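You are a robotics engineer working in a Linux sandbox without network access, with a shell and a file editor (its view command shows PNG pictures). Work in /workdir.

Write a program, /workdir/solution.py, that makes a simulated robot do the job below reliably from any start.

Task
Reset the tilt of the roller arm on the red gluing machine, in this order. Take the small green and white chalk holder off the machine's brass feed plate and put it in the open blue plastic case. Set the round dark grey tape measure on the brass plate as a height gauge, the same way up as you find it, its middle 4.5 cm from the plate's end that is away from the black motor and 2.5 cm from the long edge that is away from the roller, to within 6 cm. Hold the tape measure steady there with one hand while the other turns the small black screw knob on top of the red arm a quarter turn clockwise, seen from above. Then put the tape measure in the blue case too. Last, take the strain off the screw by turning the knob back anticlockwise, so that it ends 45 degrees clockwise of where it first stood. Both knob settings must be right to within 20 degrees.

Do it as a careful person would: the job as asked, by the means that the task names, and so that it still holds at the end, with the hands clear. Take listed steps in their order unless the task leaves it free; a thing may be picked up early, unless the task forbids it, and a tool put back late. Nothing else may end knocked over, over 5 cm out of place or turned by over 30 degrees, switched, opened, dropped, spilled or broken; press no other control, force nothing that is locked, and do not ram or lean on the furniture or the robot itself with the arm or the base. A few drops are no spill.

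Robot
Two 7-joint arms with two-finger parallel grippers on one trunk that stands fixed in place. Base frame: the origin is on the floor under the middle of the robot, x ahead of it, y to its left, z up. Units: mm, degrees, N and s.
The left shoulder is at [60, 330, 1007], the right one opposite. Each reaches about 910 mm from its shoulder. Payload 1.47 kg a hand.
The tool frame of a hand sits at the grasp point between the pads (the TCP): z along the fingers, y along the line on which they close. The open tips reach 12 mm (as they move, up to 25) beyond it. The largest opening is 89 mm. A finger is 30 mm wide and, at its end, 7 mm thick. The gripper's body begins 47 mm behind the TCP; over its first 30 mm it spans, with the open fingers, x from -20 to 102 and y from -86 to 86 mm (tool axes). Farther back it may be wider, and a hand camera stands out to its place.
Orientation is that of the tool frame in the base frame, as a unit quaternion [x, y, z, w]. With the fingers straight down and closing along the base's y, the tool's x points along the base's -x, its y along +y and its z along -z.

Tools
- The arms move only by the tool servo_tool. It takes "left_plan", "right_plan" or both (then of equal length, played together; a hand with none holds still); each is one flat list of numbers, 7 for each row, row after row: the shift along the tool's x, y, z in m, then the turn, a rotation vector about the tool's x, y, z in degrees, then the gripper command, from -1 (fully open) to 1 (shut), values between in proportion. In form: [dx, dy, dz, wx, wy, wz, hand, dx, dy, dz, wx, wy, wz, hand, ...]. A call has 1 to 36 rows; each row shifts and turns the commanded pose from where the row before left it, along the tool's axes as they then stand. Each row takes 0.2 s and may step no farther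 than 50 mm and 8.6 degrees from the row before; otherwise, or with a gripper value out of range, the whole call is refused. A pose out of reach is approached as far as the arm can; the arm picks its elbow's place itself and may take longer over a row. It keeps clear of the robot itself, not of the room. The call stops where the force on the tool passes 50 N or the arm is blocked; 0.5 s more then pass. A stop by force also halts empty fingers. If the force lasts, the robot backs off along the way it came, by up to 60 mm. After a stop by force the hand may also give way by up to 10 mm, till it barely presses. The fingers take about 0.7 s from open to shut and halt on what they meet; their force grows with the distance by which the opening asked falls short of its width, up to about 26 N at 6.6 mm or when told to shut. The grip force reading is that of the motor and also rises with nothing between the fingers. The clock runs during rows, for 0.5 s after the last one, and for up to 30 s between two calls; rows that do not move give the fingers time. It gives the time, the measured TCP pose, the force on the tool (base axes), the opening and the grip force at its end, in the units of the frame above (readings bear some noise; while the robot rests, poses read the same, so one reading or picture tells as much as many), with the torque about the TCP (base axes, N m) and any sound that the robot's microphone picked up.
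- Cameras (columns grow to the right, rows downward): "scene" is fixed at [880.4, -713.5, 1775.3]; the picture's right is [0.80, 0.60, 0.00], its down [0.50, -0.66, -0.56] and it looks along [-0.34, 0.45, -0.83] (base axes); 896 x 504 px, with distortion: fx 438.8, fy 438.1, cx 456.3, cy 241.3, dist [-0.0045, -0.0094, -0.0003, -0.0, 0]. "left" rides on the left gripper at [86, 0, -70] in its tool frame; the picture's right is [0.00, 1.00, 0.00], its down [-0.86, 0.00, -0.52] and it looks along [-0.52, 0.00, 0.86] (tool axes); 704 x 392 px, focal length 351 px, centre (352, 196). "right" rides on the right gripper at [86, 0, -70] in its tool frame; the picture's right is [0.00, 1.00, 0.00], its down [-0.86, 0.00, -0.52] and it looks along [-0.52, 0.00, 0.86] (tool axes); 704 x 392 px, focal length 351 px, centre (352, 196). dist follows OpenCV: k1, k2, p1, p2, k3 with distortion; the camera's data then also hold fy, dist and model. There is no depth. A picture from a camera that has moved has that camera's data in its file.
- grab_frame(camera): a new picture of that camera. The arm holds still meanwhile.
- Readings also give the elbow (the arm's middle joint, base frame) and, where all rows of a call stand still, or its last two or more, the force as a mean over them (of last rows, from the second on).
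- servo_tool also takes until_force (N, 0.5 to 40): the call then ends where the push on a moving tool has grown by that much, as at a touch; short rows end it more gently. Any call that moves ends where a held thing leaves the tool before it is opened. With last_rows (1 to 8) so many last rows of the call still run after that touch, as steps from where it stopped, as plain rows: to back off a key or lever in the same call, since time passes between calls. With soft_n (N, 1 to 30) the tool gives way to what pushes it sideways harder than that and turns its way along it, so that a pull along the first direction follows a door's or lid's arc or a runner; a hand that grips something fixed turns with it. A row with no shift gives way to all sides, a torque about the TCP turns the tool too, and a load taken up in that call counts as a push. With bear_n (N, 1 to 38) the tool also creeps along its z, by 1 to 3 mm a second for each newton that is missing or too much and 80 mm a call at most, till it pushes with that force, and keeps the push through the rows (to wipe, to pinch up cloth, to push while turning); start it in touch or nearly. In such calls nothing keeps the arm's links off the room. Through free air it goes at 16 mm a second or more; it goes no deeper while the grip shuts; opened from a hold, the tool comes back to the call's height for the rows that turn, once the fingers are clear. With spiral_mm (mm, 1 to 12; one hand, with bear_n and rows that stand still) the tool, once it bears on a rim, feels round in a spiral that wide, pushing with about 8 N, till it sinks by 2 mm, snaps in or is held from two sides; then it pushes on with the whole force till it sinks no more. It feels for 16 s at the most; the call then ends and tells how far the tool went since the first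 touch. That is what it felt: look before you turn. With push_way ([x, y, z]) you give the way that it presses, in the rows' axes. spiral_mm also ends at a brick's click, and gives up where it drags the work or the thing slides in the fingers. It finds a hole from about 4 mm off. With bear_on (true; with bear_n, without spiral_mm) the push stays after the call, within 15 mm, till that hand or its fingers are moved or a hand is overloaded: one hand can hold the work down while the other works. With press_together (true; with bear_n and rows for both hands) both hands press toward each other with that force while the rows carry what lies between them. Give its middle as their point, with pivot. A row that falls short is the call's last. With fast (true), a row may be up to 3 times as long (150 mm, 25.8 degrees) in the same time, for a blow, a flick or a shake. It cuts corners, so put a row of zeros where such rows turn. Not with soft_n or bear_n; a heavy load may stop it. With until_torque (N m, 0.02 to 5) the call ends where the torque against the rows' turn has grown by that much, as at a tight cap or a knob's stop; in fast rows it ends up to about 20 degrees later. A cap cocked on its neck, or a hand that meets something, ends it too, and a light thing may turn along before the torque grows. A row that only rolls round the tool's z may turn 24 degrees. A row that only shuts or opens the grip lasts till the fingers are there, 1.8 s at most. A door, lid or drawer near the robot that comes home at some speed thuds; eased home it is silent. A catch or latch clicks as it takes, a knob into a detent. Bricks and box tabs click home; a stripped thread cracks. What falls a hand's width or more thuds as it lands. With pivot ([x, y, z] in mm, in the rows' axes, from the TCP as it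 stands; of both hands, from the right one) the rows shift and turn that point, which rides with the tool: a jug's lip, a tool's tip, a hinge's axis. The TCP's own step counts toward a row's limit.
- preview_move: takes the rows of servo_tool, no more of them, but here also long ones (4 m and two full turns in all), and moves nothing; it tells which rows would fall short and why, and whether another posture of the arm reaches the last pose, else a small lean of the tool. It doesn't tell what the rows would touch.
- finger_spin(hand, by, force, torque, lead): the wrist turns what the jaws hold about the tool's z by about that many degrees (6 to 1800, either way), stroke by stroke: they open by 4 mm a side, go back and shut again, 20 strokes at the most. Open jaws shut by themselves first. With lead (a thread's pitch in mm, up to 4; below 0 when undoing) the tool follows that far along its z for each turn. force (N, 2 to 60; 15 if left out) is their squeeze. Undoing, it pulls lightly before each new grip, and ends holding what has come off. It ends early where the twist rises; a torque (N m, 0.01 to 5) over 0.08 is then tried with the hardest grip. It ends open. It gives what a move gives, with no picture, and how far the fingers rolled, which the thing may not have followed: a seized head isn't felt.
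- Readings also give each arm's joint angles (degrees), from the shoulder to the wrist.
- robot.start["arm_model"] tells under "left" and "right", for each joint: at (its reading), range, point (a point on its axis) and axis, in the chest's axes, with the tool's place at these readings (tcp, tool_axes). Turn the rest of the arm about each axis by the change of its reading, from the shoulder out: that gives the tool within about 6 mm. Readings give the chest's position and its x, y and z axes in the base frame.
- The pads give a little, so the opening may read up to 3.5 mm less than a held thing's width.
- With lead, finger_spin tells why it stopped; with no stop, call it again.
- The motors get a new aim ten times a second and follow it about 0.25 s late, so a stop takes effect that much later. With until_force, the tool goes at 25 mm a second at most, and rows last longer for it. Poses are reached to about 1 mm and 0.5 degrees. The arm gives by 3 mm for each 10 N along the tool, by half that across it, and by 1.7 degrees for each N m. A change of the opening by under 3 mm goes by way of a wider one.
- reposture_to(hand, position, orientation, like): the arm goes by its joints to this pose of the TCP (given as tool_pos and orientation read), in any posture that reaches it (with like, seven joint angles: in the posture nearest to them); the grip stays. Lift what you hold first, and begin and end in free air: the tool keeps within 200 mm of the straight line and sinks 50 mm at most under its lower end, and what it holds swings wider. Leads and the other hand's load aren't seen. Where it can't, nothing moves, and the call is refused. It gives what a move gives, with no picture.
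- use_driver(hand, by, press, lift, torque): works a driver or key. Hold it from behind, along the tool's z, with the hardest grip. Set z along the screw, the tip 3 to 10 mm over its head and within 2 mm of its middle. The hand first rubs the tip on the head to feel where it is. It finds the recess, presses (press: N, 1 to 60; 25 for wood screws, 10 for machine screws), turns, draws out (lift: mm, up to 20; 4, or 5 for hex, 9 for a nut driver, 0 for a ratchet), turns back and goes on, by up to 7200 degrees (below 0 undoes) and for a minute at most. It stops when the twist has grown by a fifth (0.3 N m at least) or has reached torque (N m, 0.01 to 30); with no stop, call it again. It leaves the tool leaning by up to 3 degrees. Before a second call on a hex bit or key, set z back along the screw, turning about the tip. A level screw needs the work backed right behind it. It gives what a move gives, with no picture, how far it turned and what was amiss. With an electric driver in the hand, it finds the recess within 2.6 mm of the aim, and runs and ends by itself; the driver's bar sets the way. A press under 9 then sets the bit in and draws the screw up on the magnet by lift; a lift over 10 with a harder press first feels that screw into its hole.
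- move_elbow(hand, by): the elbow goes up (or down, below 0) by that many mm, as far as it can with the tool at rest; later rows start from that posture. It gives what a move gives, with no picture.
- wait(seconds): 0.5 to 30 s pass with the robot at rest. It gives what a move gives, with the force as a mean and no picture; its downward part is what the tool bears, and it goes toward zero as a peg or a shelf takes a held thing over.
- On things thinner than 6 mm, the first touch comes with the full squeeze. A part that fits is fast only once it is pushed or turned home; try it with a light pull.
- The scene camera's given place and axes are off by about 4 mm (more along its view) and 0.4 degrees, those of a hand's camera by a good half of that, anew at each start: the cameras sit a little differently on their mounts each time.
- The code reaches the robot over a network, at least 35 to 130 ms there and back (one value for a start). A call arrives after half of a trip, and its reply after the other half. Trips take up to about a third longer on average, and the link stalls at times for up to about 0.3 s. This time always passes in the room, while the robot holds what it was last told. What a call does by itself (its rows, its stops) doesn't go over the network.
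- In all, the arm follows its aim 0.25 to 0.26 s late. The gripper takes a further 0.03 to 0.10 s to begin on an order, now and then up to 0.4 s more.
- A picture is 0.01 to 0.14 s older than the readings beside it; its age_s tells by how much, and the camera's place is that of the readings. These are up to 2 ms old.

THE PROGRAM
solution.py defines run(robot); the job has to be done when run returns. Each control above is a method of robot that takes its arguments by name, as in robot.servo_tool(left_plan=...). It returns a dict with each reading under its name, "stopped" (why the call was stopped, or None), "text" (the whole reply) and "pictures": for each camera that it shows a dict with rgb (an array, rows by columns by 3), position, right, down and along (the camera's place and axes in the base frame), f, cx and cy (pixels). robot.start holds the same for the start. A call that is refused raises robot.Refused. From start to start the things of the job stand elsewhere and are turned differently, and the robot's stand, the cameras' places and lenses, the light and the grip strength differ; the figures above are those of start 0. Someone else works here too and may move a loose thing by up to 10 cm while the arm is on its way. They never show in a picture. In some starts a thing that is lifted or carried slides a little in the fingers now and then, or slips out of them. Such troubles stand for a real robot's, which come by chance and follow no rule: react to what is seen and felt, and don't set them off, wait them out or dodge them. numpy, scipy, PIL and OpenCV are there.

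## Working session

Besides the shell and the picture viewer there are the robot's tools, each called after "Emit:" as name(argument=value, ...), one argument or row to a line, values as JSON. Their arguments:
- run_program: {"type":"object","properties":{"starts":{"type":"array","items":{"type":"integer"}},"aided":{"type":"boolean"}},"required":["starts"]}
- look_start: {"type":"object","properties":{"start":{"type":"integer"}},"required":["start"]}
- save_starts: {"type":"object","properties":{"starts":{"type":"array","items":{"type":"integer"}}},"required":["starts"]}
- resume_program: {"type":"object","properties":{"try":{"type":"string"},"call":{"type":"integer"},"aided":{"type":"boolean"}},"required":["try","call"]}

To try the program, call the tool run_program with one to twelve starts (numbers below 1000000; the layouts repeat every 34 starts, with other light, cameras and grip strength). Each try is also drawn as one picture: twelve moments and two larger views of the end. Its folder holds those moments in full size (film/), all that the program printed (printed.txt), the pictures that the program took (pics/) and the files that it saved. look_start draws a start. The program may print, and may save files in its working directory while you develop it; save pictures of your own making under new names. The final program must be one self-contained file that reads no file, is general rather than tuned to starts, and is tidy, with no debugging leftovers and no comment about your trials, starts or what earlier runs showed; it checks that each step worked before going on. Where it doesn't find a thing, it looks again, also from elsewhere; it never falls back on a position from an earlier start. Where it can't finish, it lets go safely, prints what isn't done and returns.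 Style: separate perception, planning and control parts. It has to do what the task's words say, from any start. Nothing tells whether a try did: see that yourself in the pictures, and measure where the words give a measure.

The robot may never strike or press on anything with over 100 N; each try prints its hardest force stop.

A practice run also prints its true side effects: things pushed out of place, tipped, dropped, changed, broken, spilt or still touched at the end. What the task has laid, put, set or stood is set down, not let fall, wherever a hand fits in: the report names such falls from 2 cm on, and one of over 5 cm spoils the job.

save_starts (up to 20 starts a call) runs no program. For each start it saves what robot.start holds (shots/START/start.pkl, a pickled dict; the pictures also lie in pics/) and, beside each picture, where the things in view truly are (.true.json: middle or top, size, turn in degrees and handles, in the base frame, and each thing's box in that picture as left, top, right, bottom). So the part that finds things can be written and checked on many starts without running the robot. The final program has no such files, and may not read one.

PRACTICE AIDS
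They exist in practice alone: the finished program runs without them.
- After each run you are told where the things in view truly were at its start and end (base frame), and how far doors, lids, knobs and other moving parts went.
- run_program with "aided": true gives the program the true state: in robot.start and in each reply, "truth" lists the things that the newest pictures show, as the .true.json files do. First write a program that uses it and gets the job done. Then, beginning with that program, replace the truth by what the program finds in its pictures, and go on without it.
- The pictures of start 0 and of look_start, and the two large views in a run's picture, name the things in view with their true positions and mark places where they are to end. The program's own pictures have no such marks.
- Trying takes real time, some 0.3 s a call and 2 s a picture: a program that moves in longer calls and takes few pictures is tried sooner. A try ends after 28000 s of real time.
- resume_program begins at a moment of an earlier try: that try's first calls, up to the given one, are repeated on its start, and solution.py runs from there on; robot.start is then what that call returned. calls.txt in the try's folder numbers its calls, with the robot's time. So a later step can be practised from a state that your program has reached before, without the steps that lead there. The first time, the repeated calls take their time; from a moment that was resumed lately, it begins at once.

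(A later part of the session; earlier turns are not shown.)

```bash
cd /workdir; cat dev/p2_perception.py
```

```text
# ======================================================================================================
# Perception
# ======================================================================================================

Sighting = namedtuple("Sighting", "pose score")


def best_of(candidates):
    """The candidate with the highest score, or None."""
    return max(filter(None, candidates), key=lambda candidate: candidate.score, default=None)


def ramp(value, low, high):
    return np.clip((value - low) / (high - low), 0, 1)


def redness(r, g, b):
    return ramp((r - np.maximum(g, b)) / (r + 20), 0.35, 0.5)


def brassiness(r, g, b):
    return ramp((np.minimum(r, g) - b) / (g + 20), 0.15, 0.3) * ramp(g / (r + 1), 0.68, 0.78)


def blueness(r, g, b):
    return ramp((b - r) / (b + 30), 0.2, 0.6)


def greenness(r, g, b):
    return ramp((g - np.maximum(r, b)) / (g + 30), 0.0, 0.2)


def lightness(r, g, b):
    return np.log(np.minimum(np.minimum(r, g), b) + 15)


def darkness(r, g, b):
    return 1 - ramp(np.maximum(np.maximum(r, g), b), 75, 110)


def greyness(r, g, b):
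    top = np.maximum(np.maximum(r, g), b)
    return 1 - ramp((top - np.minimum(np.minimum(r, g), b)) / (top + 30), 0.18, 0.33)


def dullness(r, g, b):
    return greyness(r, g, b) * (1 - ramp(np.maximum(np.maximum(r, g), b), 140, 200))


class View:
    """A picture with its camera. `hidden` lists groups of points whose hulls cover the room in it."""

    def __init__(self, picture, hidden=()):
        axes = np.column_stack([picture[key] for key in ("right", "down", "along")])
        self.given = self.pose = Pose(picture["position"], Rotation.from_matrix(axes).as_matrix())
        self.focal = np.array([picture["f"], picture.get("fy", picture["f"])])
        self.centre = np.array([picture["cx"], picture["cy"]])
        self.radial = picture.get("dist", (0, 0))[:2]
        self.raw = np.ascontiguousarray(picture["rgb"], np.uint8)
        self.rgb = cv2.GaussianBlur(self.raw.astype(np.float32), (0, 0), 0.7)
        free = np.ones(self.raw.shape[:2], np.uint8)
        for points in hidden:
            ahead = points[self.pose.local(points)[:, 2] > 10]
            cv2.fillConvexPoly(free, cv2.convexHull(self.project(ahead).astype(np.int32)), 0)
        self.free = cv2.erode(free, np.ones((13, 13), np.uint8))

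    def remount(self, mount):
        self.pose = self.given @ mount

    def project(self, points):
        local = self.pose.local(points)
        flat = local[..., :2] / np.maximum(local[..., 2:], 1.0)
        r2 = np.minimum(np.sum(flat * flat, -1, keepdims=True), 2.0)
        return self.centre + self.focal * flat * (1 + self.radial[0] * r2 + self.radial[1] * r2 * r2)

    @staticmethod
    def _pick(image, pixels, method):
        at = np.clip(pixels - 0.5, -9, 9999).astype(np.float32)
        picked = cv2.remap(image, at.reshape(-1, pixels.shape[-2], 2), None, method)
        return picked.reshape(pixels.shape[:-1] + image.shape[2:])

    def colours(self, pixels):
        return self._pick(self.rgb, pixels, cv2.INTER_LINEAR)

    def shows(self, pixels):
        return self._pick(self.free, pixels, cv2.INTER_NEAREST) > 0


def calibrate_mount(views):
    """How a hand camera sits on its mount, from the features that its pictures have in common."""
    sift, matcher = cv2.SIFT_create(1500), cv2.BFMatcher()
    features = []
    for view in views:
        keys, descriptors = sift.detectAndCompute(cv2.cvtColor(view.raw, cv2.COLOR_RGB2GRAY), view.free)
        if len(keys) > 20:
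            flat = (np.array([key.pt for key in keys]) + 0.25 - view.centre) / view.focal
            features.append((view.given, unit(np.c_[flat, np.ones(len(flat))]), descriptors))

    def misses(mount, a, rays_a, b, rays_b):
        a, b = a @ mount, b @ mount
        return 350 * np.sum(unit(np.cross(b.p - a.p, rays_a @ a.R.T)) * (rays_b @ b.R.T), 1)

    def as_mount(x):
        return Pose(x[:3], turn(x[3:], 1))

    pairs = []
    for (a, rays_a, marks_a), (b, rays_b, marks_b) in itertools.combinations(features, 2):
        same = np.array([(m.queryIdx, m.trainIdx) for m, n in matcher.knnMatch(marks_a, marks_b, 2)
                         if m.distance < 0.7 * n.distance])
        if a.distance(b) > 40 and len(same) >= 15:
            same = same[np.abs(misses(Pose(), a, rays_a[same[:, 0]], b, rays_b[same[:, 1]])) < 8]
            pairs.append((a, rays_a[same[:, 0]], b, rays_b[same[:, 1]]))

    def residuals(x):
        mount = as_mount(x)
        return np.concatenate([misses(mount, *pair) for pair in pairs] + [x * np.repeat([0.2, 1.6], 3)])

    return as_mount(least_squares(residuals, np.zeros(6), loss="cauchy", f_scale=0.4).x)


def scan(views, pattern, frame, xs, ys, yaws, count=1, allowed=True):
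    """The best places of a colour pattern on the allowed part of the frame's grid xs by ys, each with its best yaw.

    The pattern is given `at(feature, points)`, the mean of a colour feature over some points of its shape.
    """
    step, maps = xs[1] - xs[0], {}

    def level(feature, z, pad):
        if (feature, z, pad) not in maps:
            gx, gy = np.meshgrid(*(a[0] + step * np.arange(-pad, len(a) + pad) for a in (xs, ys)))
            points = frame(np.stack([gx, gy, np.full(gx.shape, z)], -1))
            total, weight = np.zeros(gx.shape, np.float32), np.zeros(gx.shape, np.float32)
            for view in views:
                pixels = view.project(points)
                shown = view.shows(pixels)
                total += shown * feature(*np.moveaxis(view.colours(pixels), -1, 0))
                weight += shown
            maps[feature, z, pad] = np.stack([total / np.maximum(weight, 1), np.minimum(weight, 1)])
        return maps[feature, z, pad]

    def at(feature, points, yaw):
        pad = int(np.hypot(points[:, 0], points[:, 1]).max() / step) + 1
        cells = pad + np.round(points @ turn(Z, yaw).T[:, :2] / step).astype(int)
        total, shown = sum(level(feature, z, pad)[:, j:j + len(ys), i:i + len(xs)]
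                           for (i, j), z in zip(cells, points[:, 2]))
        return total / np.where(shown >= 0.6 * len(points), shown, np.nan)

    scores = np.nan_to_num([pattern(lambda feature, points: at(feature, points, yaw)) for yaw in yaws], nan=-9)
    scores, found = np.where(allowed, scores, -9), []
    for _ in range(count):
        k, j, i = np.unravel_index(scores.argmax(), scores.shape)
        found.append(Sighting(frame @ upright((xs[i], ys[j], 0), yaws[k]), float(scores[k, j, i])))
        near = [np.abs(axis - axis[index]) < 6 * step for axis, index in ((ys, j), (xs, i))]
        scores[np.ix_(np.abs(wrap(yaws - yaws[k])) < 25, *near)] = -9
    return found


def pattern_score(views, pattern, pose):
    """How well a colour pattern shows at just this pose."""
    def at(feature, points):
        pixels = [view.project(pose(points)) for view in views]
        values = np.concatenate([feature(*view.colours(px).T)[view.shows(px)] for view, px in zip(views, pixels)])
        return values.mean() if len(values) else 0.0

    return float(pattern(at))


def edge_score(views, outline, pose, reach):
    """A function that tells, from 0 to 1, how well the outline lies on edges at poses near this one."""
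    probes = []
    for view in views:
        segments = outline(pose.local(view.pose.p))
        counts = np.ceil(np.linalg.norm(segments[:, 1] - segments[:, 0], axis=1) / 2).astype(int)
        ways = np.repeat(unit(segments[:, 1] - segments[:, 0]), counts, axis=0)
        points = np.vstack([a + (b - a) * (np.arange(n)[:, None] + 0.5) / n for (a, b), n in zip(segments, counts)])
        pixels = view.project(pose(points))
        across = reach * unit(view.project(pose(points + ways)) - pixels + 1e-9)[:, ::-1] * (1, -1)
        shown = view.shows(pixels + across) & view.shows(pixels - across)
        if shown.mean() > 0.3:
            probes.append((view, points[shown], across[shown]))

    def score(near):
        strengths = [np.zeros(1)]
        for view, points, across in probes:
            pixels = view.project(near(points))
            a, b = view.colours(np.stack([pixels + across, pixels - across]))
            strengths.append(np.tanh(np.linalg.norm(a - b, axis=1) / (0.3 * np.mean(a + b, 1) + 15)))
        return float(np.concatenate(strengths).mean())

    return score


def fit(views, outline, pose, shifts=(X, Y), axes=(Z,), reaches=(3.0, 1.5, 1.0)):
    """Shift the pose along some ways and turn it about some axes till the outline lies on the pictures' edges."""
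    size = np.linalg.norm(outline(500 * Z), axis=-1).max()
    pixel = np.mean([view.pose.distance(pose) / view.focal[0] for view in views])
    zoom, free = max(1.0, 0.5 / pixel), len(shifts) + len(axes)

    def moved(x):
        return Pose(pose.p + x[:len(shifts)] @ shifts, turn(x[len(shifts):] @ axes, np.degrees(1 / size)) @ pose.R)

    for reach in zoom * np.array(reaches):
        score = edge_score(views, outline, pose, reach)
        simplex = np.vstack([np.zeros(free), np.eye(free) * reach * pixel])
        best = minimize(lambda x: -score(moved(x)), np.zeros(free), method="Nelder-Mead",
                        options=dict(initial_simplex=simplex, xatol=0.05, fatol=1e-4))
        pose = moved(best.x)
    return Sighting(pose, edge_score(views, outline, pose, 2 * zoom)(pose))


def span(half, step):
    return np.arange(-half, half + step / 2, step)


def machine_pattern(at):
    """A red arm in line with a bare roller, and brass beside that."""
    arm, cross_arm = grid(range(145, 280, 22), (40, 58), 48), grid(170, (-45, 5, 20), 39)
    plate, roller = grid(range(-75, 80, 30), (-20, 0), 0), grid(range(-60, 100, 30), 49, 48)
    return (at(redness, arm) + 0.5 * at(redness, cross_arm) + at(brassiness, plate) - at(redness, roller)
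            - at(redness, plate) - at(brassiness, grid(range(-75, 80, 30), -50, 0))
            - 0.5 * at(redness, grid(range(165, 180, 10), (-30, -18), 85)))


def case_pattern(at):
    """A blue rectangle with no blue round it."""
    rim = np.vstack([grid((-44, 44), span(50, 25), 12), grid(span(22, 22), (-52, 52), 12)])
    sides = [grid(s * 64, span(50, 25), 12) for s in (-1, 1)] + [grid(span(44, 22), s * 72, 12) for s in (-1, 1)]
    return at(blueness, rim) - sum(at(blueness, side) for side in sides) / 2


def tape_pattern(at):
    """A grey band with a light button and light caps, on the black table."""
    button = at(lightness, Tape.BUTTON + grid((-3, 3), (-3, 3), 0))
    crown = np.vstack([grid(x, (-8, 0, 8), z) for x, z in ((-18, 30), (-8, 34), (2, 34))])
    band = at(lightness, crown)
    caps = np.minimum(*(at(lightness, grid((-10, 0, 10), y, 24)) for y in (-18, 18)))
    around = ring(np.zeros(3), 55 * X, 40 * Y, 14)
    flanks = np.maximum(*(at(lightness, grid((-20, 0, 20), y, 24)) for y in (-32, 32)))
    steps = np.minimum([button - band, 1.5 * (band - at(lightness, around)), caps - flanks], 0.8)
    return (steps.min(0) + steps.mean(0)) / 2 * at(greyness, crown) * at(darkness, around) ** 2


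def shaded_tape_pattern(at):
    """A dull grey band with a light button, on brass or in the case."""
    crown = np.vstack([grid(x, (-9, 0, 9), z) for x, z in ((-29, 19), (-18, 30), (-8, 34), (2, 34))])
    body = np.vstack([crown, grid(29, (-12, 12), 19), grid(14, (-12, 12), 30)])
    button = at(lightness, Tape.BUTTON + grid((-3, 3), (-3, 3), 0)) - at(lightness, crown)
    around = np.vstack([grid((-25, 0, 25), (-27, 27), 19), grid((-48, 48), (-8, 8), 0)])
    steps = np.minimum([button, at(dullness, body) - at(dullness, around)], 0.8)
    return (steps.min(0) + steps.mean(0)) / 2 * at(dullness, crown)


def rolled_tape_pattern(at):
    """A grey band, lighter than the black table or duller than anything else round it."""
    band = np.vstack([grid(x, (-10, 0, 10), z) for x, z in ((-22, 24), (-8, 32), (8, 32), (22, 24))])
    sides = [grid((-20, 0, 20), y, 24) for y in (-29, 29)] + [grid(x, (-10, 0, 10), 0) for x in (-50, 50)]
    on_black = np.mean([np.minimum(at(lightness, band) - at(lightness, side), 0.6) for side in sides], 0)
    around = np.vstack(sides)
    return at(greyness, band) * np.maximum(1.5 * on_black * at(darkness, around),
                                           at(dullness, band) - at(dullness, around))


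def lying_tape_pattern(at):
    """A light grey disc in a dark grey ring."""
    cap, rim = ring(17 * Z, 23 * X, 23 * Y), ring(15 * Z, 30.5 * X, 30.5 * Y)
    steps = [at(lightness, inner) - at(lightness, outer) for inner, outer in zip(np.split(cap, 4), np.split(rim, 4))]
    return (np.min(steps, 0) + np.mean(steps, 0)) * at(greyness, cap) * at(greyness, rim)


def green_bar_pattern(at):
    """A plain green side of the chalk holder."""
    along = span(21, 7)
    around = np.vstack([grid(along, (-13, 13), 5.5), grid((-33, 33), (-3, 3), 5.5)])
    return at(greenness, grid(span(24, 8), (-3, 0, 3), 5.5)) - 1.5 * at(greenness, around)


def chalk_pattern(at):
    """A white strip in a green frame. Glare may wash out one of the frame's long sides."""
    along = span(21, 7)
    strip = grid(along, 0, 5.5)
    sides, ends = [grid(along, y, 5.5) for y in (-5.3, 5.3)], [grid(x, (-2, 0, 2), 5.5) for x in (-26.3, 26.3)]
    green = np.mean([at(greenness, border) for border in sides + ends], 0) - at(greenness, strip)
    ridge = at(lightness, strip) - np.max([at(lightness, border) for border in sides + ends], 0)
    return np.minimum(2 * green, ridge + 0.2) + 0.3 * (2 * green + ridge)


def find_machine(views, shoulder):
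    """Search the arm's reach for the red machine with its brass plate, at any bench height."""
    found = [scan(views, machine_pattern, Pose((*shoulder[:2], z)), np.arange(200, 1000, 12.0), span(800, 12),
                  np.arange(0, 360, 8))[0] for z in shoulder[2] - np.arange(40, 250, 40)]
    best = best_of(found)
    return best.pose if best.score > 1.0 else None


def fit_machine(views, rough):
    """Fit the machine's edges, starting from the colour pattern's best place at each of several yaws."""
    def hint(frame, yaws):
        return scan(views, machine_pattern, frame, span(40, 4), span(40, 4), yaws)[0]

    def refined(pose):
        pose = fit(views, Machine.outline, pose, shifts=(X, Y, Z), reaches=(7, 3.5, 1.8)).pose
        score = edge_score(views, Machine.outline, pose, 2.0)
        pose = max((pose.shifted(pose.R @ (x * X)) for x in span(40, 1.5)), key=score)
        return fit(views, Machine.outline, pose, shifts=(X, Y, Z), reaches=(2.5, 1.5, 1))

    middle = best_of(hint(rough.shifted(z * Z), span(12, 2)) for z in span(80, 10)).pose
    return best_of(refined(hint(middle, np.array([yaw])).pose) for yaw in span(9, 3))


def fit_knob(view, rough):
    """The knob's pose. Its yaw is that of some lobe."""
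    plain = fit([view], lambda eye: Knob.outline(eye, lobes=0), rough, reaches=(5, 3)).pose
    starts = [plain @ upright((0, 0, 0), yaw) for yaw in np.linspace(0, Knob.PERIOD, 6, endpoint=False)]
    best = best_of(fit([view], Knob.outline, start, reaches=(2, 1.2)) for start in starts)
    return best.pose if best.score > 0.55 and best.pose.distance(rough) < 10 else None


def point_chalk(views, pose):
    """Turn the holder's pose end for end if the white chalk tip shows at its other end."""
    def tip_score(either):
        light = pattern_score(views, lambda at: at(lightness, grid((30, 32, 34), (-2, 0, 2), 4)), either)
        return edge_score(views, Chalk.tip_outline, either, 1.5)(either) + 0.7 * min(light, np.log(150))

    return max((pose, pose @ upright((0, 0, 0), 180)), key=tip_score)


def blade_score(views, tape):
    """From 1, where the blade's yellow end shows just as the pose has it, to -1; 0 if it would face away."""
    lines = tape(Tape.BLADE + grid(0, span(6, 2), span(10, 1)).reshape(7, -1, 3))
    scores = []
    for view in views:
        if unit(tape.local(view.pose.p) - Tape.BLADE)[0] > 0.4:
            yellow = brassiness(*np.moveaxis(view.colours(view.project(lines)), -1, 0)).mean(0)
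            scores.append(min(1, 5 * np.max(yellow[5:-5] - np.maximum(yellow[:-10], yellow[10:])) - 1))
    return max(-1, *scores) if scores else 0


def has_rolled(views, tape):
    """Whether the blade shows on top of a tape measure that otherwise looks upright."""
    return any(blade_score(views, tape @ Pose(R=turn(Z, yaw) @ turn(Y, -roll))) > 0.3
               for yaw in (0, 180) for roll in range(94, 150, 12))


Looks = namedtuple("Looks", "step yaws pattern_needed edges_needed")
LOOKS = {Case: Looks(4.0, np.arange(0, 180, 8), 0.45, 0.75),
         Chalk: Looks(1.3, np.arange(0, 180, 4), 0.5, 0.55),
         Tape: Looks(2.5, np.arange(0, 360, 12), 0.15, 0.6)}


def search(views, shape, pattern, frame, half_x, half_y):
    """The best sighting of a thing that rests on a patch round the origin of the frame, or None."""
    looks = LOOKS[shape]
    hints = scan(views, pattern, frame.shifted(shape.RISE * Z), span(half_x, looks.step), span(half_y, looks.step),
                 looks.yaws, count=2 if shape is Case else 6)
    found = []
    for hint in hints:
        if hint.score > looks.pattern_needed:
            pixel = np.mean([view.pose.distance(hint.pose) / view.focal[0] for view in views])
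            pose, edges = fit(views, shape.outline, hint.pose, reaches=(max(2.5, looks.step / pixel), 1.5, 1))
            colours = pattern_score(views, pattern, pose)
            if edges > looks.edges_needed and colours > looks.pattern_needed:
                found.append(Sighting(pose, edges + 0.3 * colours))
    return best_of(found)


def find(views, shape, scene, middle, half):
    """The pose of a loose thing on any surface within `half` of the middle, or None."""
    patterns = {Case: case_pattern, Chalk: chalk_pattern, Tape: tape_pattern}
    patches = [(views, patterns[shape], Pose((*middle[:2], scene.table)), half, half)]
    if shape is not Case:
        patterns[Tape] = shaded_tape_pattern
        machine = scene.machine
        near_side = [view for view in views if shape is Tape or machine.local(view.pose.p)[1] < 50]
        far_side = [view for view in views if shape is Tape or machine.local(view.pose.p)[1] > 50]
        raised = [(near_side, machine, 110, 42), (far_side, machine @ Pose(Machine.FAR_PLATE), 110, 28)]
        if Case in scene.things:
            raised.append((views, scene.things[Case], *Case.INSIDE))
        patches += [(some, patterns[shape], frame, x, y) for some, frame, x, y in raised
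                    if some and np.all(np.abs(frame.local(middle)[:2]) < (x + half, y + half))]
    found = [search(some, shape, *patch) for some, *patch in patches]
    if found[0] and not scene.is_open_table(found[0].pose.p, shape):
        found.pop(0)
    best = best_of(seen for seen in found if seen and scene.could_rest(shape, seen.pose))
    if best and shape is Chalk:
        return point_chalk(views, best.pose)
    return None if not best or shape is Tape and has_rolled(views, best.pose) else best.pose


# A way to lie: its pattern with the yaws to scan, and the yaws and turns that the pattern leaves open.
Rest = namedtuple("Rest", "pattern rise yaws open_yaws open_turns")
RESTS = {Chalk: [Rest(chalk_pattern, Chalk.RISE, np.arange(0, 180, 4), (), [np.eye(3)]),
                 Rest(green_bar_pattern, Chalk.RISE, np.arange(0, 180, 6), (), [turn(X, 180)])],
         Tape: [Rest(rolled_tape_pattern, Tape.RISE, np.arange(0, 180, 12), range(0, 180, 30),
                     [turn(Z, yaw) @ turn(Y, roll) for yaw in (0, 180) for roll in range(0, 360, 15)]),
                Rest(lying_tape_pattern, Tape.SPAN[1][1], np.zeros(1), (),
                     [turn(Z, yaw) @ turn(X, roll) for yaw in range(0, 360, 15) for roll in (90, -90)])]}


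def likeness(views, shape, pose, reach=2.0):
    """The pose with how well it explains the pictures."""
    blade = blade_score(views, pose) if shape is Tape else 0
    return Sighting(pose, edge_score(views, shape.outline, pose, reach)(pose) + 0.08 * blade)


def range_in(views, shape, rest, hint, eye):
    """The best full pose along the line of sight from the eye through the hint."""
    ray = (eye - hint.p) / (eye - hint.p)[2]

    def ranged(R):
        pose = hint @ Pose(R=R)
        return max((pose.shifted(up * ray) for up in span(32, 4)), key=edge_score(views, shape.outline, pose, 4.0))

    if rest.open_yaws:
        hint = best_of(fit(views, shape.outline, ranged(turn(Z, yaw)), (X, Y, Z), (Z,), (7, 4))
                       for yaw in rest.open_yaws).pose
    starts = sorted((likeness(views, shape, ranged(R), 4.0) for R in rest.open_turns), key=lambda start: -start.score)
    axes = (Z, hint.R[:, 1]) if shape is Chalk else (X, Y, Z)
    return best_of(likeness(views, shape, fit(views, shape.outline, start.pose, (X, Y, Z), axes, (5, 3, 1.5)).pose)
                   for start in starts[:4])


def has_chalk_colours(view, pose):
    return any(pattern_score([view], rest.pattern, Chalk.unrolled(pose)) > 0.35 for rest in RESTS[Chalk])


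def bed_down(views, shape, pose, level):
    """The pose laid flat at that level if it nearly lies so, and in any case no lower."""
    axis = pose.R[:, 0 if shape is Chalk else 1]
    flat = unit(axis * (Z if abs(axis[2]) > 0.7 else X + Y))
    laid = Pose(pose.p, Rotation.align_vectors([flat], [axis])[0].as_matrix() @ pose.R)
    gap, sight = underside(shape, laid) - level, np.mean([view.pose.p for view in views], 0) - pose.p
    if gap < 6 and laid.angle(pose) < 12:
        return laid.shifted(-gap * sight / sight[2])
    return pose.shifted(max(0, level - underside(shape, pose)) * Z)


def find_fallen(views, shape, scene, middle, half, plain):
    """The pose of a thing that may lie any way up at any level, or None. It takes two pictures or more.

    `plain` is its pose, if any, supposing that it stands as usual; that one is kept unless another is better.
    """
    looks, hints = LOOKS[shape], []
    steps = span(half, max(looks.step, half / 200))
    for rest, level in itertools.product(RESTS[shape], scene.table + np.array([5, 35, Machine.RISE])):
        frame = Pose((*middle[:2], level + rest.rise))
        allowed = scene.has_support(frame(grid(steps, steps, 0)), rest.rise + 20).reshape(len(steps), -1).T
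        for view in views if allowed.any() else ():
            hint, = scan([view], rest.pattern, frame, steps, steps, rest.yaws, allowed=allowed)
            if hint.score > looks.pattern_needed:
                hints.append((hint, rest, view.pose.p))
    found = [range_in(views, shape, rest, hint.pose, eye)
             for hint, rest, eye in sorted(hints, key=lambda item: -item[0].score)[:5]]
    best = best_of(seen for seen in found if seen.score > looks.edges_needed and scene.could_rest(shape, seen.pose)
                   and (shape is Tape or sum(has_chalk_colours(view, seen.pose) for view in views) > 1))
    if plain and (not best or best.pose.distance(plain) < 6 and best.pose.tilt < 10
                  or likeness(views, shape, plain).score > best.score - 0.02):
        return plain
    if not best:
        return None
    pose = bed_down(views, shape, best.pose, scene.table)
    return point_chalk(views, pose) if shape is Chalk else pose


def confirm(view, shape, pose):
    """The pose refined, if the picture shows the thing still there; else None."""
    seen = fit([view], shape.outline, pose, reaches=(4, 2, 1.2))
    still = seen.pose.distance(pose) < 8 and seen.pose.angle(pose) < 8
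    needed = LOOKS[shape].edges_needed - (0.08 if pose.tilt < 45 else 0.2)     # a toppled thing shows less contrast
    return seen.pose if still and seen.score > needed else None
```

```bash
cd /workdir; cat dev/p3_planning.py
```

```text
# ======================================================================================================
# Planning
# ======================================================================================================

Grasp = namedtuple("Grasp", "shape tool opening width held score")    # held: the thing's pose in the tool frame
Spot = namedtuple("Spot", "tool thing score")
HOVER = 65.0                        # how far from a thing the hand stops for its last look
PITCHES = range(-30, 61, 10)        # of a hand at the tape measure
EASE = 10.0                         # how much the fingers open to let go


class Scene:
    """What is known of the room."""

    def __init__(self, machine):
        self.machine, self.table, self.things = machine, machine.p[2] - Machine.RISE, {}

    def solids(self, without=None):
        table = Box(Pose(), (-2000, 2000), (-2000, 2000), (0, self.table))
        loose = [solid for shape, pose in self.things.items() if shape is not without for solid in shape.solids(pose)]
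        return [table] + Machine.solids(self.machine) + loose

    def under(self, point):
        """The point straight below this one on the first solid surface."""
        line = point - np.arange(0, point[2] - self.table + 4, 2.0)[:, None] * Z
        return line[np.argmax(clearance(line[:, None], Machine.solids(self.machine) + self.solids()[:1]) <= 0)]

    def has_support(self, points, within):
        """Which points are over the table and outside the machine, with a surface within that distance."""
        (x, y, z), (xs, ys) = self.machine.local(points).T, Machine.TABLE
        parts, board = (clearance(points[:, None], solids, cap=within)
                        for solids in (Machine.parts(self.machine), [Box(self.machine, *Machine.BOARD)]))
        borne = np.min([parts, board, z + Machine.RISE], 0) < within
        return (xs[0] < x) & (x < xs[1]) & (ys[0] < y) & (parts >= 0) & borne

    def could_rest(self, shape, pose):
        """Whether a thing could lie so: neither sunk nor afloat."""
        level = underside(shape, pose)
        afloat = level > self.table + 35 and clearance(pose(shape.POINTS), Machine.solids(self.machine)) > 15
        return level > self.table - 6 and not afloat and self.has_support(pose.p[None], 100.0)[0]

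    def off_insoles(self, points, floor):
        """A bonus for each set of points that keeps off the insoles, when it is to go down beside them."""
        return clearance(points, Machine.insoles(self.machine) if floor < self.table + 16 else [], floor, cap=3.0)

    def is_open_table(self, point, shape):
        """Whether a thing of that shape could rest on the table itself there."""
        point, case = np.array([*point[:2], self.table + 10]), self.things.get(Case)
        in_case = shape is not Case and case and np.all(np.abs(case.local(point)[:2]) < Case.INSIDE)
        return not in_case and Box(self.machine, *Machine.BOARD).distance(point) > -9.5


def clearance(points, solids, floor=None, cap=40.0):
    """The least distance from the solids of each set of points. The surface at level `floor` is left out."""
    points = np.array(points, float)
    if floor is not None:
        points[..., 2] = np.maximum(points[..., 2], floor + 8)
    flat = points.reshape(-1, 3)
    middle = flat.mean(0)
    spread = np.linalg.norm(flat - middle, axis=1).max()
    least = np.full(points.shape[:-2], cap)
    for solid in solids:
        if solid.distance(middle) < spread + cap:
            least = np.minimum(least, solid.distance(points).min(-1))
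    return least


def tool_axes(facing, pitch=0.0, roll=0.0):
    """Fingers down with the camera toward `facing`; the pitch swings the fingers that way."""
    return turn(Z, facing) @ turn(Y, -pitch) @ turn(X, roll) @ np.diag([1.0, -1.0, -1.0])


def lean_and_facing(R):
    axis = np.cross(-Z, R[:, 2])
    lean = np.degrees(np.arctan2(np.linalg.norm(axis), -R[2, 2])) * unit(axis + 1e-12)
    return lean, azimuth(turn(lean, -1) @ R[:, 0])


def between(a, b, step, angle_step):
    """Poses from a to b in small steps; the wrist never rolls round the back."""
    (lean_a, facing_a), (lean_b, facing_b) = lean_and_facing(a.R), lean_and_facing(b.R)
    swing = np.hypot(np.linalg.norm(lean_b - lean_a), facing_b - facing_a)
    count = int(max(a.distance(b) / step, swing / angle_step)) + 1
    return [Pose(a.p + t * (b.p - a.p),
                 turn(lean_a + t * (lean_b - lean_a), 1) @ tool_axes(facing_a + t * (facing_b - facing_a)))
            for t in np.arange(1, count + 1) / count]


class Arm:
    """What an arm can reach."""
    STRETCH = (205.0, 648.9)                      # of the wrist from the shoulder
    LINKS, CRANK = (297.7, 351.2), 12.75          # upper arm and forearm; the forearm's axis against its line
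    HAND, OFFSET = 247.0, 76.0                    # of the TCP from the wrist, along the tool and across it

    def __init__(self, start, side):
        chest = Pose(start["chest position"], np.transpose(start["chest axes"]))
        self.shoulder = chest(start["arm_model"][side]["point"][1])
        self.sense = np.sign(start["arm_model"][side]["axis"][0][2])

    def bearing(self, point):
        return azimuth(point - self.shoulder)

    def first_joint(self, point):
        """The reading of the first joint when the arm points straight at the point."""
        return float(self.sense * self.bearing(point))

    def stretch(self, point, R):
        out = point - self.shoulder
        along = out @ R[:, 2]
        return np.hypot(along - self.HAND, np.sqrt(np.sum(out * out, -1) - along ** 2) - self.OFFSET)

    def reaches(self, point, R, spare=5.0):
        stretch = self.stretch(point, R)
        return (stretch > self.STRETCH[0]) & (stretch < self.STRETCH[1] - spare)

    def wrist_bend(self, tool):
        """By how much the fingers point below the line of the forearm. Near zero, the wrist winds up."""
        along = tool.R[:, 2]
        across = np.cross(along, heading(self.bearing(tool.p) + 90))
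        wrist = tool.p - self.HAND * along - self.OFFSET * across - self.shoulder
        (upper, fore), reach = self.LINKS, np.linalg.norm(wrist)
        fold = np.arccos(np.clip((reach ** 2 + fore ** 2 - upper ** 2) / (2 * reach * fore), -1, 1))
        forearm = np.degrees(np.arccos(wrist[2] / reach) + fold) + self.CRANK
        return 180 - np.degrees(np.arctan2(along @ heading(azimuth(wrist)), -along[2])) - forearm

    def strain(self, tool):
        """A cost for poses that twist the wrist far or nearly straighten it."""
        return self.wrist_roll(tool) / 120 + 2 * ramp(-self.wrist_bend(tool), -20, 0)

    def wrist_roll(self, tool):
        return abs(wrap(lean_and_facing(tool.R)[1] - self.bearing(tool.p)))

    def within_reach(self, tool, spare=4.0):
        """The pose, drawn in toward the shoulder or pushed out as far as needed."""
        way = heading(self.bearing(tool.p)) * np.sign(np.mean(self.STRETCH) - self.stretch(tool.p, tool.R))
        shifts = np.arange(0, 300, 1.0)[:, None] * way
        return tool.shifted(shifts[np.argmax(self.reaches(tool.p + shifts, tool.R, spare))])


def plan_look(arm, eye, target, points, solids, facing=None, aside=0.0):
    """The tool pose whose camera, at the eye or as near as it safely gets, has the target just above the
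    fingers, or by some degrees to their side."""
    up = heading(arm.bearing(target) if facing is None else facing)
    for _ in range(120):
        along = unit(target - eye)
        down = -unit(up - along * (up @ along))
        camera = Pose(eye, np.column_stack([np.cross(down, along), down, along]) @ turn(Y, aside) @ turn(X, -8))
        tool = camera @ Gripper.CAMERA.inverse()
        if not arm.reaches(tool.p, tool.R, spare=14):
            eye = eye + 5 * unit(arm.within_reach(tool, spare=15).p - tool.p + 1e-9)
        elif arm.wrist_bend(tool) < 24:
            eye = eye + 5 * heading(arm.bearing(target))
        elif clearance([tool(points)], solids)[0] < 35:
            eye = eye + 10 * Z
        else:
            return tool
    raise Trouble("there is no place for the camera")


def plan_route(arm, corners, points, solids, step, low):
    """Poses by way of the corners, raised as far as needed to keep the points, given in the tool frame, clear.
    A low route also sinks as far as it can."""
    start, goal = corners[0], corners[-1]
    line = [start] + [pose for a, b in zip(corners, corners[1:]) for pose in between(a, b, step, 7)]
    ends = clearance([start(points), goal(points)], solids)
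    slopes = step * np.abs(np.subtract.outer(*[np.arange(len(line))] * 2))
    levels = np.array([pose.p[2] for pose in line])
    if low:
        levels[1:-1] = min(start.p[2], goal.p[2]) - 150
    for _ in range(80):
        levels = np.max(levels - slopes, axis=1)
        route = [pose if pose in (start, goal) and level == pose.p[2]
                 else arm.within_reach(Pose((*pose.p[:2], level), pose.R), spare=2) for pose, level in zip(line, levels)]
        from_ends = np.array([[pose.distance(start), pose.distance(goal)] for pose in route])
        lack = np.minimum(30, (ends - 2 + 0.2 * from_ends).min(1)) - clearance([pose(points) for pose in route], solids)
        if np.all(lack <= 0):
            return [pose for a, b in zip([start] + route, route + [goal]) if a.distance(b) + a.angle(b) > 0.1
                    for pose in between(a, b, 1.5 * step, 8)] or [goal]
        levels += np.where(lack > 0, np.maximum(lack, 6), 0)
    raise Trouble("there is no clear way for the hand")


def plan_exit(machine, a, b):
    """The corners that keep a carry between the machine and the table off the rollers."""
    over = [pose for pose in (a, b) if machine.local(pose.p)[0] > -130]
    if len(over) != 1:
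        return []
    return [Pose(machine((-170, *machine.local(over[0].p)[1:])), over[0].R)]


def plan_approach(arm, tool, points, solids, floor):
    """Where to hover before going in to the tool pose in a straight line, and that line's clearance."""
    options, across = [], tool.R[:, 1]
    for back in (Z, -tool.R[:, 2], unit(Z - 0.4 * heading(arm.bearing(tool.p))), unit(Z - 0.6 * tool.R[:, 0])):
        back = unit(back - across * (back @ across))
        if arm.reaches(tool.p + HOVER * back, tool.R):
            line = [tool(points) + length * back for length in (0, 6, 12, 20, 30, 45, HOVER)]
            options.append((float(clearance(line, solids, floor, cap=8.0).min()), tool.shifted(HOVER * back)))
    return max(options, key=lambda option: round(option[0], 1), default=(-np.inf, None))


def plan_lift(arm, tool, points, solids, floor):
    """Two legs that take the points out from under whatever overhangs them, then up."""
    ways = [Z] + [unit(Z + out * heading(yaw)) for out in (0.5, 1.2, 4) for yaw in range(0, 360, 30)]
    options = []
    for way in ways:
        for length in (15, 30):
            corner = tool.shifted(length * way)
            top = arm.within_reach(corner.shifted(HOVER * Z))
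            if arm.reaches(corner.p, tool.R, spare=2):
                line = [pose(points) for a, b in ((tool, corner), (corner, top)) for pose in between(a, b, 6, 9)]
                gaps = clearance(line, solids, floor, cap=7.0)
                options.append((gaps.min() + 0.3 * gaps.mean() + way[2] - length / 100, corner, top))
        if options and options[0][0] > 9:
            break
    if not options:
        raise Trouble("the arm cannot lift from there")
    return max(options, key=lambda option: option[0])[1:]


def solids_round(scene, shape):
    """The solids that a hand must avoid at a thing, and the level that it rests on."""
    pose = scene.things[shape]
    floor = pose.p[2] - shape.RISE if shape is Chalk else underside(shape, pose)
    under = np.array([*pose.p[:2], floor + 5])
    return [solid for solid in scene.solids(without=shape) if solid.distance(under) > 0], floor


def chalk_grasps(arm, scene, least_room, least_pad):
    """Grasps across the holder or from end to end, with that much room and pad area at least; best first."""
    chalk = Chalk.unrolled(scene.things[Chalk])
    solids, floor = solids_round(scene, Chalk)
    (back, front), (left, right), zs = Chalk.SPAN
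    heights = np.linspace(*zs, 12)
    ways = [(yaw, right - left, grid(span(24 if chalk.tilt < 5 else 6, 6), 0, 0), (0, -6, 6, -12, 12), 0.0,
             [grid(np.arange(back, 27, 2), y, heights) for y in (left, right)]) for yaw in (0, 180)]
    ways += [(yaw, front - back, grid((front + back) / 2, span(12, 3), 0), (0, -3, 3), 3.0,
              [grid(x, span(5, 2), heights) for x in (back, front)]) for yaw in (90, -90)]
    grasps = []
    for yaw, width, aims, rolls, cost, faces in ways:
        facing, tip = wrap(chalk.yaw + yaw), Gripper.tip(width)
        if abs(wrap(facing - arm.bearing(chalk.p))) > 120:
            continue
        for pitch, roll in itertools.product(range(-50, 51, 10), rolls):
            R = tool_axes(facing, pitch, roll)
            places = chalk(aims) - tip * R[:, 2]
            places[:, 2] = floor + 1.5 - (Gripper.points(width) @ R.T)[:, 2].min()
            places = places[arm.reaches(places, R)]
            if not len(places):
                continue
            on_pads = [(chalk(face) - places[:, None]) @ R for face in faces]
            pad = np.minimum(*(2 * np.sum((np.abs(q[..., 0]) < Gripper.HALF_WIDTH) & (q[..., 2] < tip), 1)
                               for q in on_pads))
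            for gap in (7.0, 4.0):
                points = Gripper.points(width + 2 * gap) @ R.T + places[:, None]
                room = clearance(points, solids, floor, cap=gap)
                off_middle = np.linalg.norm((places + tip * R[:, 2] - chalk.p)[:, :2], axis=1)
                scores = (np.minimum(room, 6) + scene.off_insoles(points, floor) + np.minimum(pad, 200) / 50 - cost
                          - off_middle / 20 - abs(pitch) / 50 - abs(roll) / 10
                          - abs(wrap(facing - arm.bearing(chalk.p))) / 150)
                good = (room >= least_room) & (pad >= least_pad)
                if good.any():
                    best = np.argmax(np.where(good, scores, -np.inf))
                    tool = Pose(places[best], R)
                    grasps.append(Grasp(Chalk, tool, width + 2 * gap, width, tool.inverse() @ chalk, scores[best]))
    return sorted(grasps, key=lambda grasp: -grasp.score)


def way_out(scene, shape):
    """The shift that takes a thing toward free plate or free table, or None."""
    machine, thing = scene.machine, scene.things[shape]
    x, y, z = machine.local(thing.p)
    if z > -40:
        shift = machine.R @ (np.clip(x, -45, 25) - x, (max(y, 103) if y > 50 else -7) - y, 0)
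        return shift if shape is Chalk and z > -10 and np.linalg.norm(shift) > 6 else None
    if not scene.is_open_table(thing.p, Case):        # out along the insoles
        return -70 * machine.R @ X
    shifts = ring(0, 40 * X, 40 * Y, 12)
    room = clearance(thing(shape.POINTS) + shifts[:, None], scene.solids(without=shape)[1:], cap=60.0)
    astray = np.linalg.norm(thing.p + shifts - machine(Machine.FREE_TABLE.mean(0)), axis=1)
    return shifts[np.argmax(room - astray / 4)]


def plan_drag(arm, scene, shape, shift):
    """Where shut finger tips are to press on a thing to shift it, or None."""
    thing = scene.things[shape]
    thing, alongs = (Chalk.unrolled(thing), (0, -12, 12)) if shape is Chalk else (thing, (0,))
    top = np.min(np.array(shape.SPAN)[:, 1] / (np.abs(thing.R[2]) + 1e-9)) * Z
    solids, floor = solids_round(scene, shape)
    leans = [(pitch, 0) for pitch in (10, 20, 30, 40)] + [(0, roll) for roll in range(-30, 31, 5)]
    options = []
    for yaw, (pitch, roll) in itertools.product(range(0, 360, 30), leans):
        R = tool_axes(wrap(thing.yaw + yaw), pitch, roll)
        edge = grid(-15 if pitch else (-12, 0, 12), 7 * np.sign(roll), Gripper.tip(0)) @ R.T
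        along = np.repeat(alongs, len(edge))
        places = thing(along[:, None] * X) + top - np.tile(edge, (len(alongs), 1))
        able = arm.reaches(places, R) & arm.reaches(places + 30 * Z, R) & arm.reaches(places + shift, R)
        if able.any() and arm.wrist_roll(Pose(thing.p, R)) < 120:
            points = Gripper.points(0) @ R.T + places[able, None]
            room = np.minimum(*(clearance(points + by, solids, floor, cap=6.0) for by in (0, shift)))
            scores = room + scene.off_insoles(points, floor) - np.abs(along[able]) / 10 - (pitch + abs(roll)) / 30
            options += [(score, Pose(place, R)) for gap, score, place in zip(room, scores, places[able]) if gap > 1.5]
    return max(options, key=lambda option: option[0])[1] if options else None


def tape_grasps(arm, scene):
    """Grasps on the tape measure's flat sides, from hook to back and from foot to top; best first."""
    tape = scene.things[Tape]
    solids, floor = solids_round(scene, Tape)
    ways = [(1, 0.72, [10 * Z, 18 * Z], (14, 7), 0),          # axis, its greatest slope, aims, gaps, cost
            (1, 0.72, [26 * Z], (7, 4), 3),
            (0, 0.72, [-5 * tape.R[:, 2]], (8.5, 5), 8),
            (2, 0.2, [0 * Z], (10, 5), 16)]
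    grasps = []
    for axis, slope, aims, gaps, cost in ways:
        width, across = np.ptp(Tape.SPAN[axis]), tape.R[:, axis]
        if abs(across[2]) > slope:
            continue
        for side, pitch, aim, gap in itertools.product((1, -1), PITCHES, aims, gaps):
            facing = wrap(azimuth(side * across) + 90)
            R = turn(heading(facing), -np.degrees(np.arcsin(side * across[2]))) @ tool_axes(facing, pitch)
            tool = Pose(tape.p + aim - 5 * R[:, 2], R)
            tool = tool.shifted(max(0, floor + 4 - tool(Gripper.points(width))[:, 2].min()) * Z)
            if arm.reaches(tool.p, R) and arm.wrist_roll(tool) < 120:
                points = tool(Gripper.points(width + 2 * gap))
                room = float(clearance(points, solids, floor, cap=8.0))
                score = (min(room, gap) + scene.off_insoles(points, floor) + gap / 10 - abs(pitch - 10) / 30
                         - aim[2] / 10 - arm.strain(tool) - cost)
                if room > 1.5:
                    grasps.append(Grasp(Tape, tool, width + 2 * gap, width, tool.inverse() @ tape, score))
    return sorted(grasps, key=lambda grasp: -grasp.score)


def can_right(arm, tape):
    """Whether the arm could grip a toppled tape measure with the whole range of its pitch left to stand it up."""
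    top = azimuth(tape.R[:, 2])
    tools = Pose(tape.p, tool_axes(top, PITCHES[0])), Pose(tape.p, tool_axes(wrap(top + 180), PITCHES[-1]))
    return any(arm.wrist_roll(tool) < 100 and arm.reaches(tool.p + grid(span(15, 15), 0, (0, 90)), tool.R, 15).all()
               for tool in tools)


def plan_rest(arm, scene, grasp):
    """A spot on the free table for the held thing, as nearly upright as the hand can turn it; or None."""
    def pitch_for(up):
        return np.degrees(np.arctan2(up[0], -up[2]))

    wanted = pitch_for(grasp.held.R[:, 2])
    pitch = np.clip(wanted, PITCHES[0], PITCHES[-1])
    by_rim = grasp.shape is Tape and abs(grasp.held.R[1, 1]) < 0.7
    if by_rim and (abs(wanted - pitch) > 15 or abs(grasp.held.R[1, 2]) > 0.7):
        pitch = pitch_for(grasp.held.R[:, 1] * np.sign(grasp.tool.R[2] @ grasp.held.R[:, 1]))
    hand = np.vstack([Gripper.points(grasp.width), Gripper.points(grasp.width + EASE)])
    solids, spots = scene.solids(without=grasp.shape), []
    for place, swing in itertools.product(scene.machine(Machine.FREE_TABLE), (0, -50, 50, -85, 85)):
        tool = Pose(place, tool_axes(arm.bearing(place) + swing, pitch))
        tool = tool.shifted((scene.table - underside(grasp.shape, tool @ grasp.held)) * Z)
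        if all(arm.reaches(tool.p + up * Z, tool.R, spare=20) for up in (0, 90)):
            thing = tool @ grasp.held
            room = float(clearance(np.vstack([tool(hand), thing(grasp.shape.POINTS)]), solids[1:], cap=90.0))
            if room > 15 and tool(hand)[:, 2].min() > scene.table + 1:
                stuck = thing.tilt > 20 and not can_right(arm, thing)
                cost = tool.distance(grasp.tool) / 300 + thing.tilt / 4 + 2 * arm.strain(tool) + 10 * stuck
                spots.append(Spot(tool, thing, room / 20 - cost))
    return best_of(spots)


def spots_in_case(arm, case, grasp):
    """For each way to set a held thing down in the case: the tool's axes, and in rows its places,
    their room to the walls, and the points of fingers and thing that are then below the rim."""
    body = grasp.held(grasp.shape.POINTS)
    hand = np.vstack([Gripper.points(grasp.width + EASE), Gripper.points(grasp.width)])
    for yaw, (slope, roll) in itertools.product(range(0, 360, 10), grasp.shape.LEANS):
        R = case.R @ turn(Z, yaw) @ turn(Y, slope) @ turn(X, roll) @ grasp.held.R.T
        if R[2, 2] > -0.6 or not arm.reaches(case.p + 30 * Z, R, spare=-40):
            continue
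        inner = case.R.T @ R
        thing_low, hand_low = (body @ inner[2]).min(), (hand @ inner[2]).min()
        if arm.wrist_roll(Pose(case.p, R)) > 115 or thing_low - hand_low > 4:
            continue
        points = np.vstack([body, hand]) @ inner.T - min(thing_low, hand_low) * Z
        low = points[points[:, 2] < Case.RIM + 6]
        least, most = -Case.INSIDE - low[:, :2].min(0), Case.INSIDE - low[:, :2].max(0)
        if np.any(most - least < 6):
            continue
        inset = np.minimum(6, (most - least) / 2)
        shifts = grid(*np.linspace(least + inset, most - inset, 5).T, 0)
        places = case(shifts - min(thing_low, hand_low) * Z)
        able = arm.reaches(places, R) & arm.reaches(places + 45 * Z, R)
        if able.any():
            cost = abs(slope) / 8 + abs(roll) / 30 + arm.strain(Pose(places[0], R))
            room = np.minimum(shifts[:, :2] - least, most - shifts[:, :2]).min(1)
            yield R, places[able], room[able], case(low + shifts[able, None]), cost


def tape_room(arm, case):
    """A function that tells for sets of points how far the tape measure could stay from them in the case."""
    stands = []
    for pitch in (10, 30, 40):
        held = Pose(14 * Z, tool_axes(0, pitch)).inverse()
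        for R, places, _, _, _ in spots_in_case(arm, case, Grasp(Tape, None, None, 32.0, held, 0)):
            stands += [Pose(place, R) @ held for place in places[::2]]
    stands = {(*np.round(stand.p[:2] / 5), round(stand.yaw / 10) % 18): stand for stand in stands}.values()
    origins = np.array([stand.p[:2] for stand in stands]).reshape(-1, 2)
    axes = np.array([stand.R[:2, :2] for stand in stands]).reshape(-1, 2, 2)

    def room(points):
        local = np.einsum("nskj,kji->nski", points[:, :, None, :2] - origins, axes)
        return (np.abs(local) - np.array(Tape.SPAN)[:2, 1]).max(-1).min(1).max(-1, initial=-99)

    return room


def plan_stow(arm, scene, grasp, room_left=None):
    """The best spot in the case for the held thing, or None. It keeps clear of what is in there or will be."""
    others = [solid for other in (Chalk, Tape) if other is not grasp.shape and other in scene.things
              for solid in other.solids(scene.things[other])]
    axis = grasp.held(grid(np.linspace(*grasp.shape.SPAN[0], 5), 0, 0))
    best = None
    for R, places, room, low, cost in spots_in_case(arm, scene.things[Case], grasp):
        if best and 6 + 4 - cost <= best.score:
            continue
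        apart = room_left(axis @ R.T + places[:, None]) - 6 if room_left else clearance(low, others)
        scores = np.minimum(np.minimum(room, apart), 6) + np.minimum(apart, 16) / 4 - cost
        k = np.argmax(scores)
        if apart[k] > 0 and (not best or scores[k] > best.score):
            best = Spot(Pose(places[k], R), Pose(places[k], R) @ grasp.held, scores[k])
    return best


def plan_stand(arm, scene, grasp, stands):
    """The best of the given poses on the plate for the held tape measure, or None; they come best first."""
    solids, spots = scene.solids(without=Tape), []
    points = Gripper.points(grasp.width + EASE)
    for rank, stand in enumerate(stands):
        for thing in (stand, stand @ upright((0, 0, 0), 180)):
            tool = thing @ grasp.held.inverse()
            if arm.reaches(tool.p, tool.R) and arm.reaches(tool.p + 25 * Z, tool.R) and arm.wrist_roll(tool) < 90:
                room = float(clearance(tool(points), solids, stand.p[2] - Tape.RISE, cap=5.0))
                if room > 1.5:
                    spots.append(Spot(tool, thing, room - rank))
    return best_of(spots)


def plan_pick(arm, scene, shape, grasps, plan_spot):
    """Of the grasps, the best that can be got into and also has a spot to go to; with its hover pose."""
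    solids, floor = solids_round(scene, shape)
    solids += shape.solids(scene.things[shape])
    best, best_score, tried = None, -np.inf, set()
    for grasp in grasps:
        kind = tuple(np.round(grasp.tool.R.ravel(), 2))
        if best and (len(tried) >= 8 if shape is Chalk else grasp.score < best[0].score - 5):
            break
        if kind in tried:
            continue
        room, hover = plan_approach(arm, grasp.tool, Gripper.points(grasp.opening), solids, floor)
        if room > 1.5:
            tried.add(kind)
            spot = plan_spot(grasp)
            if spot and grasp.score + spot.score + min(room, 4) > best_score:
                best, best_score = (grasp, hover), grasp.score + spot.score + min(room, 4)
    return best


def gauge_stand(machine, holder, x):
    """The pose of the tape measure at x along the plate, edge on to the arm that is to hold it."""
    middle = machine((x, Machine.LANE, Tape.RISE))
    return upright(middle, holder.bearing(middle))


def plan_pinch(arm, tape):
    """The pose in which the outstretched arm has its finger tips farthest along the tape measure's sides,
    and how far along that is."""
    facing = tape.yaw + 180 * (abs(wrap(tape.yaw - arm.bearing(tape.p))) > 90)
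    R, way = tool_axes(wrap(facing), 66), heading(facing)
    places = tape.p - 2 * Z - np.arange(25, 250, 0.25)[:, None] * way
    tool = Pose(places[np.argmax(arm.reaches(places, R, spare=0.3))], R)
    if not arm.reaches(tool.p, R, spare=0):
        return tool, -np.inf
    return tool, float(np.max((tool(Gripper.finger(32, 1)) - tape.p) @ way)) + Tape.SPAN[0][1]


def plan_gauge(machine, holder):
    """The stand nearest to the asked one at which the holding hand gets a good pinch, or the last safe one."""
    for x in np.arange(Machine.GAUGE[0], Machine.LAST_STAND - 0.1, -1):
        stand = gauge_stand(machine, holder, x)
        if plan_pinch(holder, stand)[1] >= 11:
            break
    return stand


def plan_stroke(arm, knob, angle):
    """Poses that turn the knob clockwise by the angle, about its upright axis."""
    middle = arm.bearing(knob.p) + 6
    facings = np.linspace(middle + angle / 2, middle - angle / 2, int(abs(angle) / 3) + 2)
    for pitch in (50, 55, 60, 65):
        poses = [Pose(knob(2 * Z), tool_axes(facing, pitch)) for facing in facings]
        if all(arm.reaches(pose.p + up * Z, pose.R) for pose in poses for up in (0, HOVER)):
            return poses
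    raise Trouble("the knob is out of reach")
```

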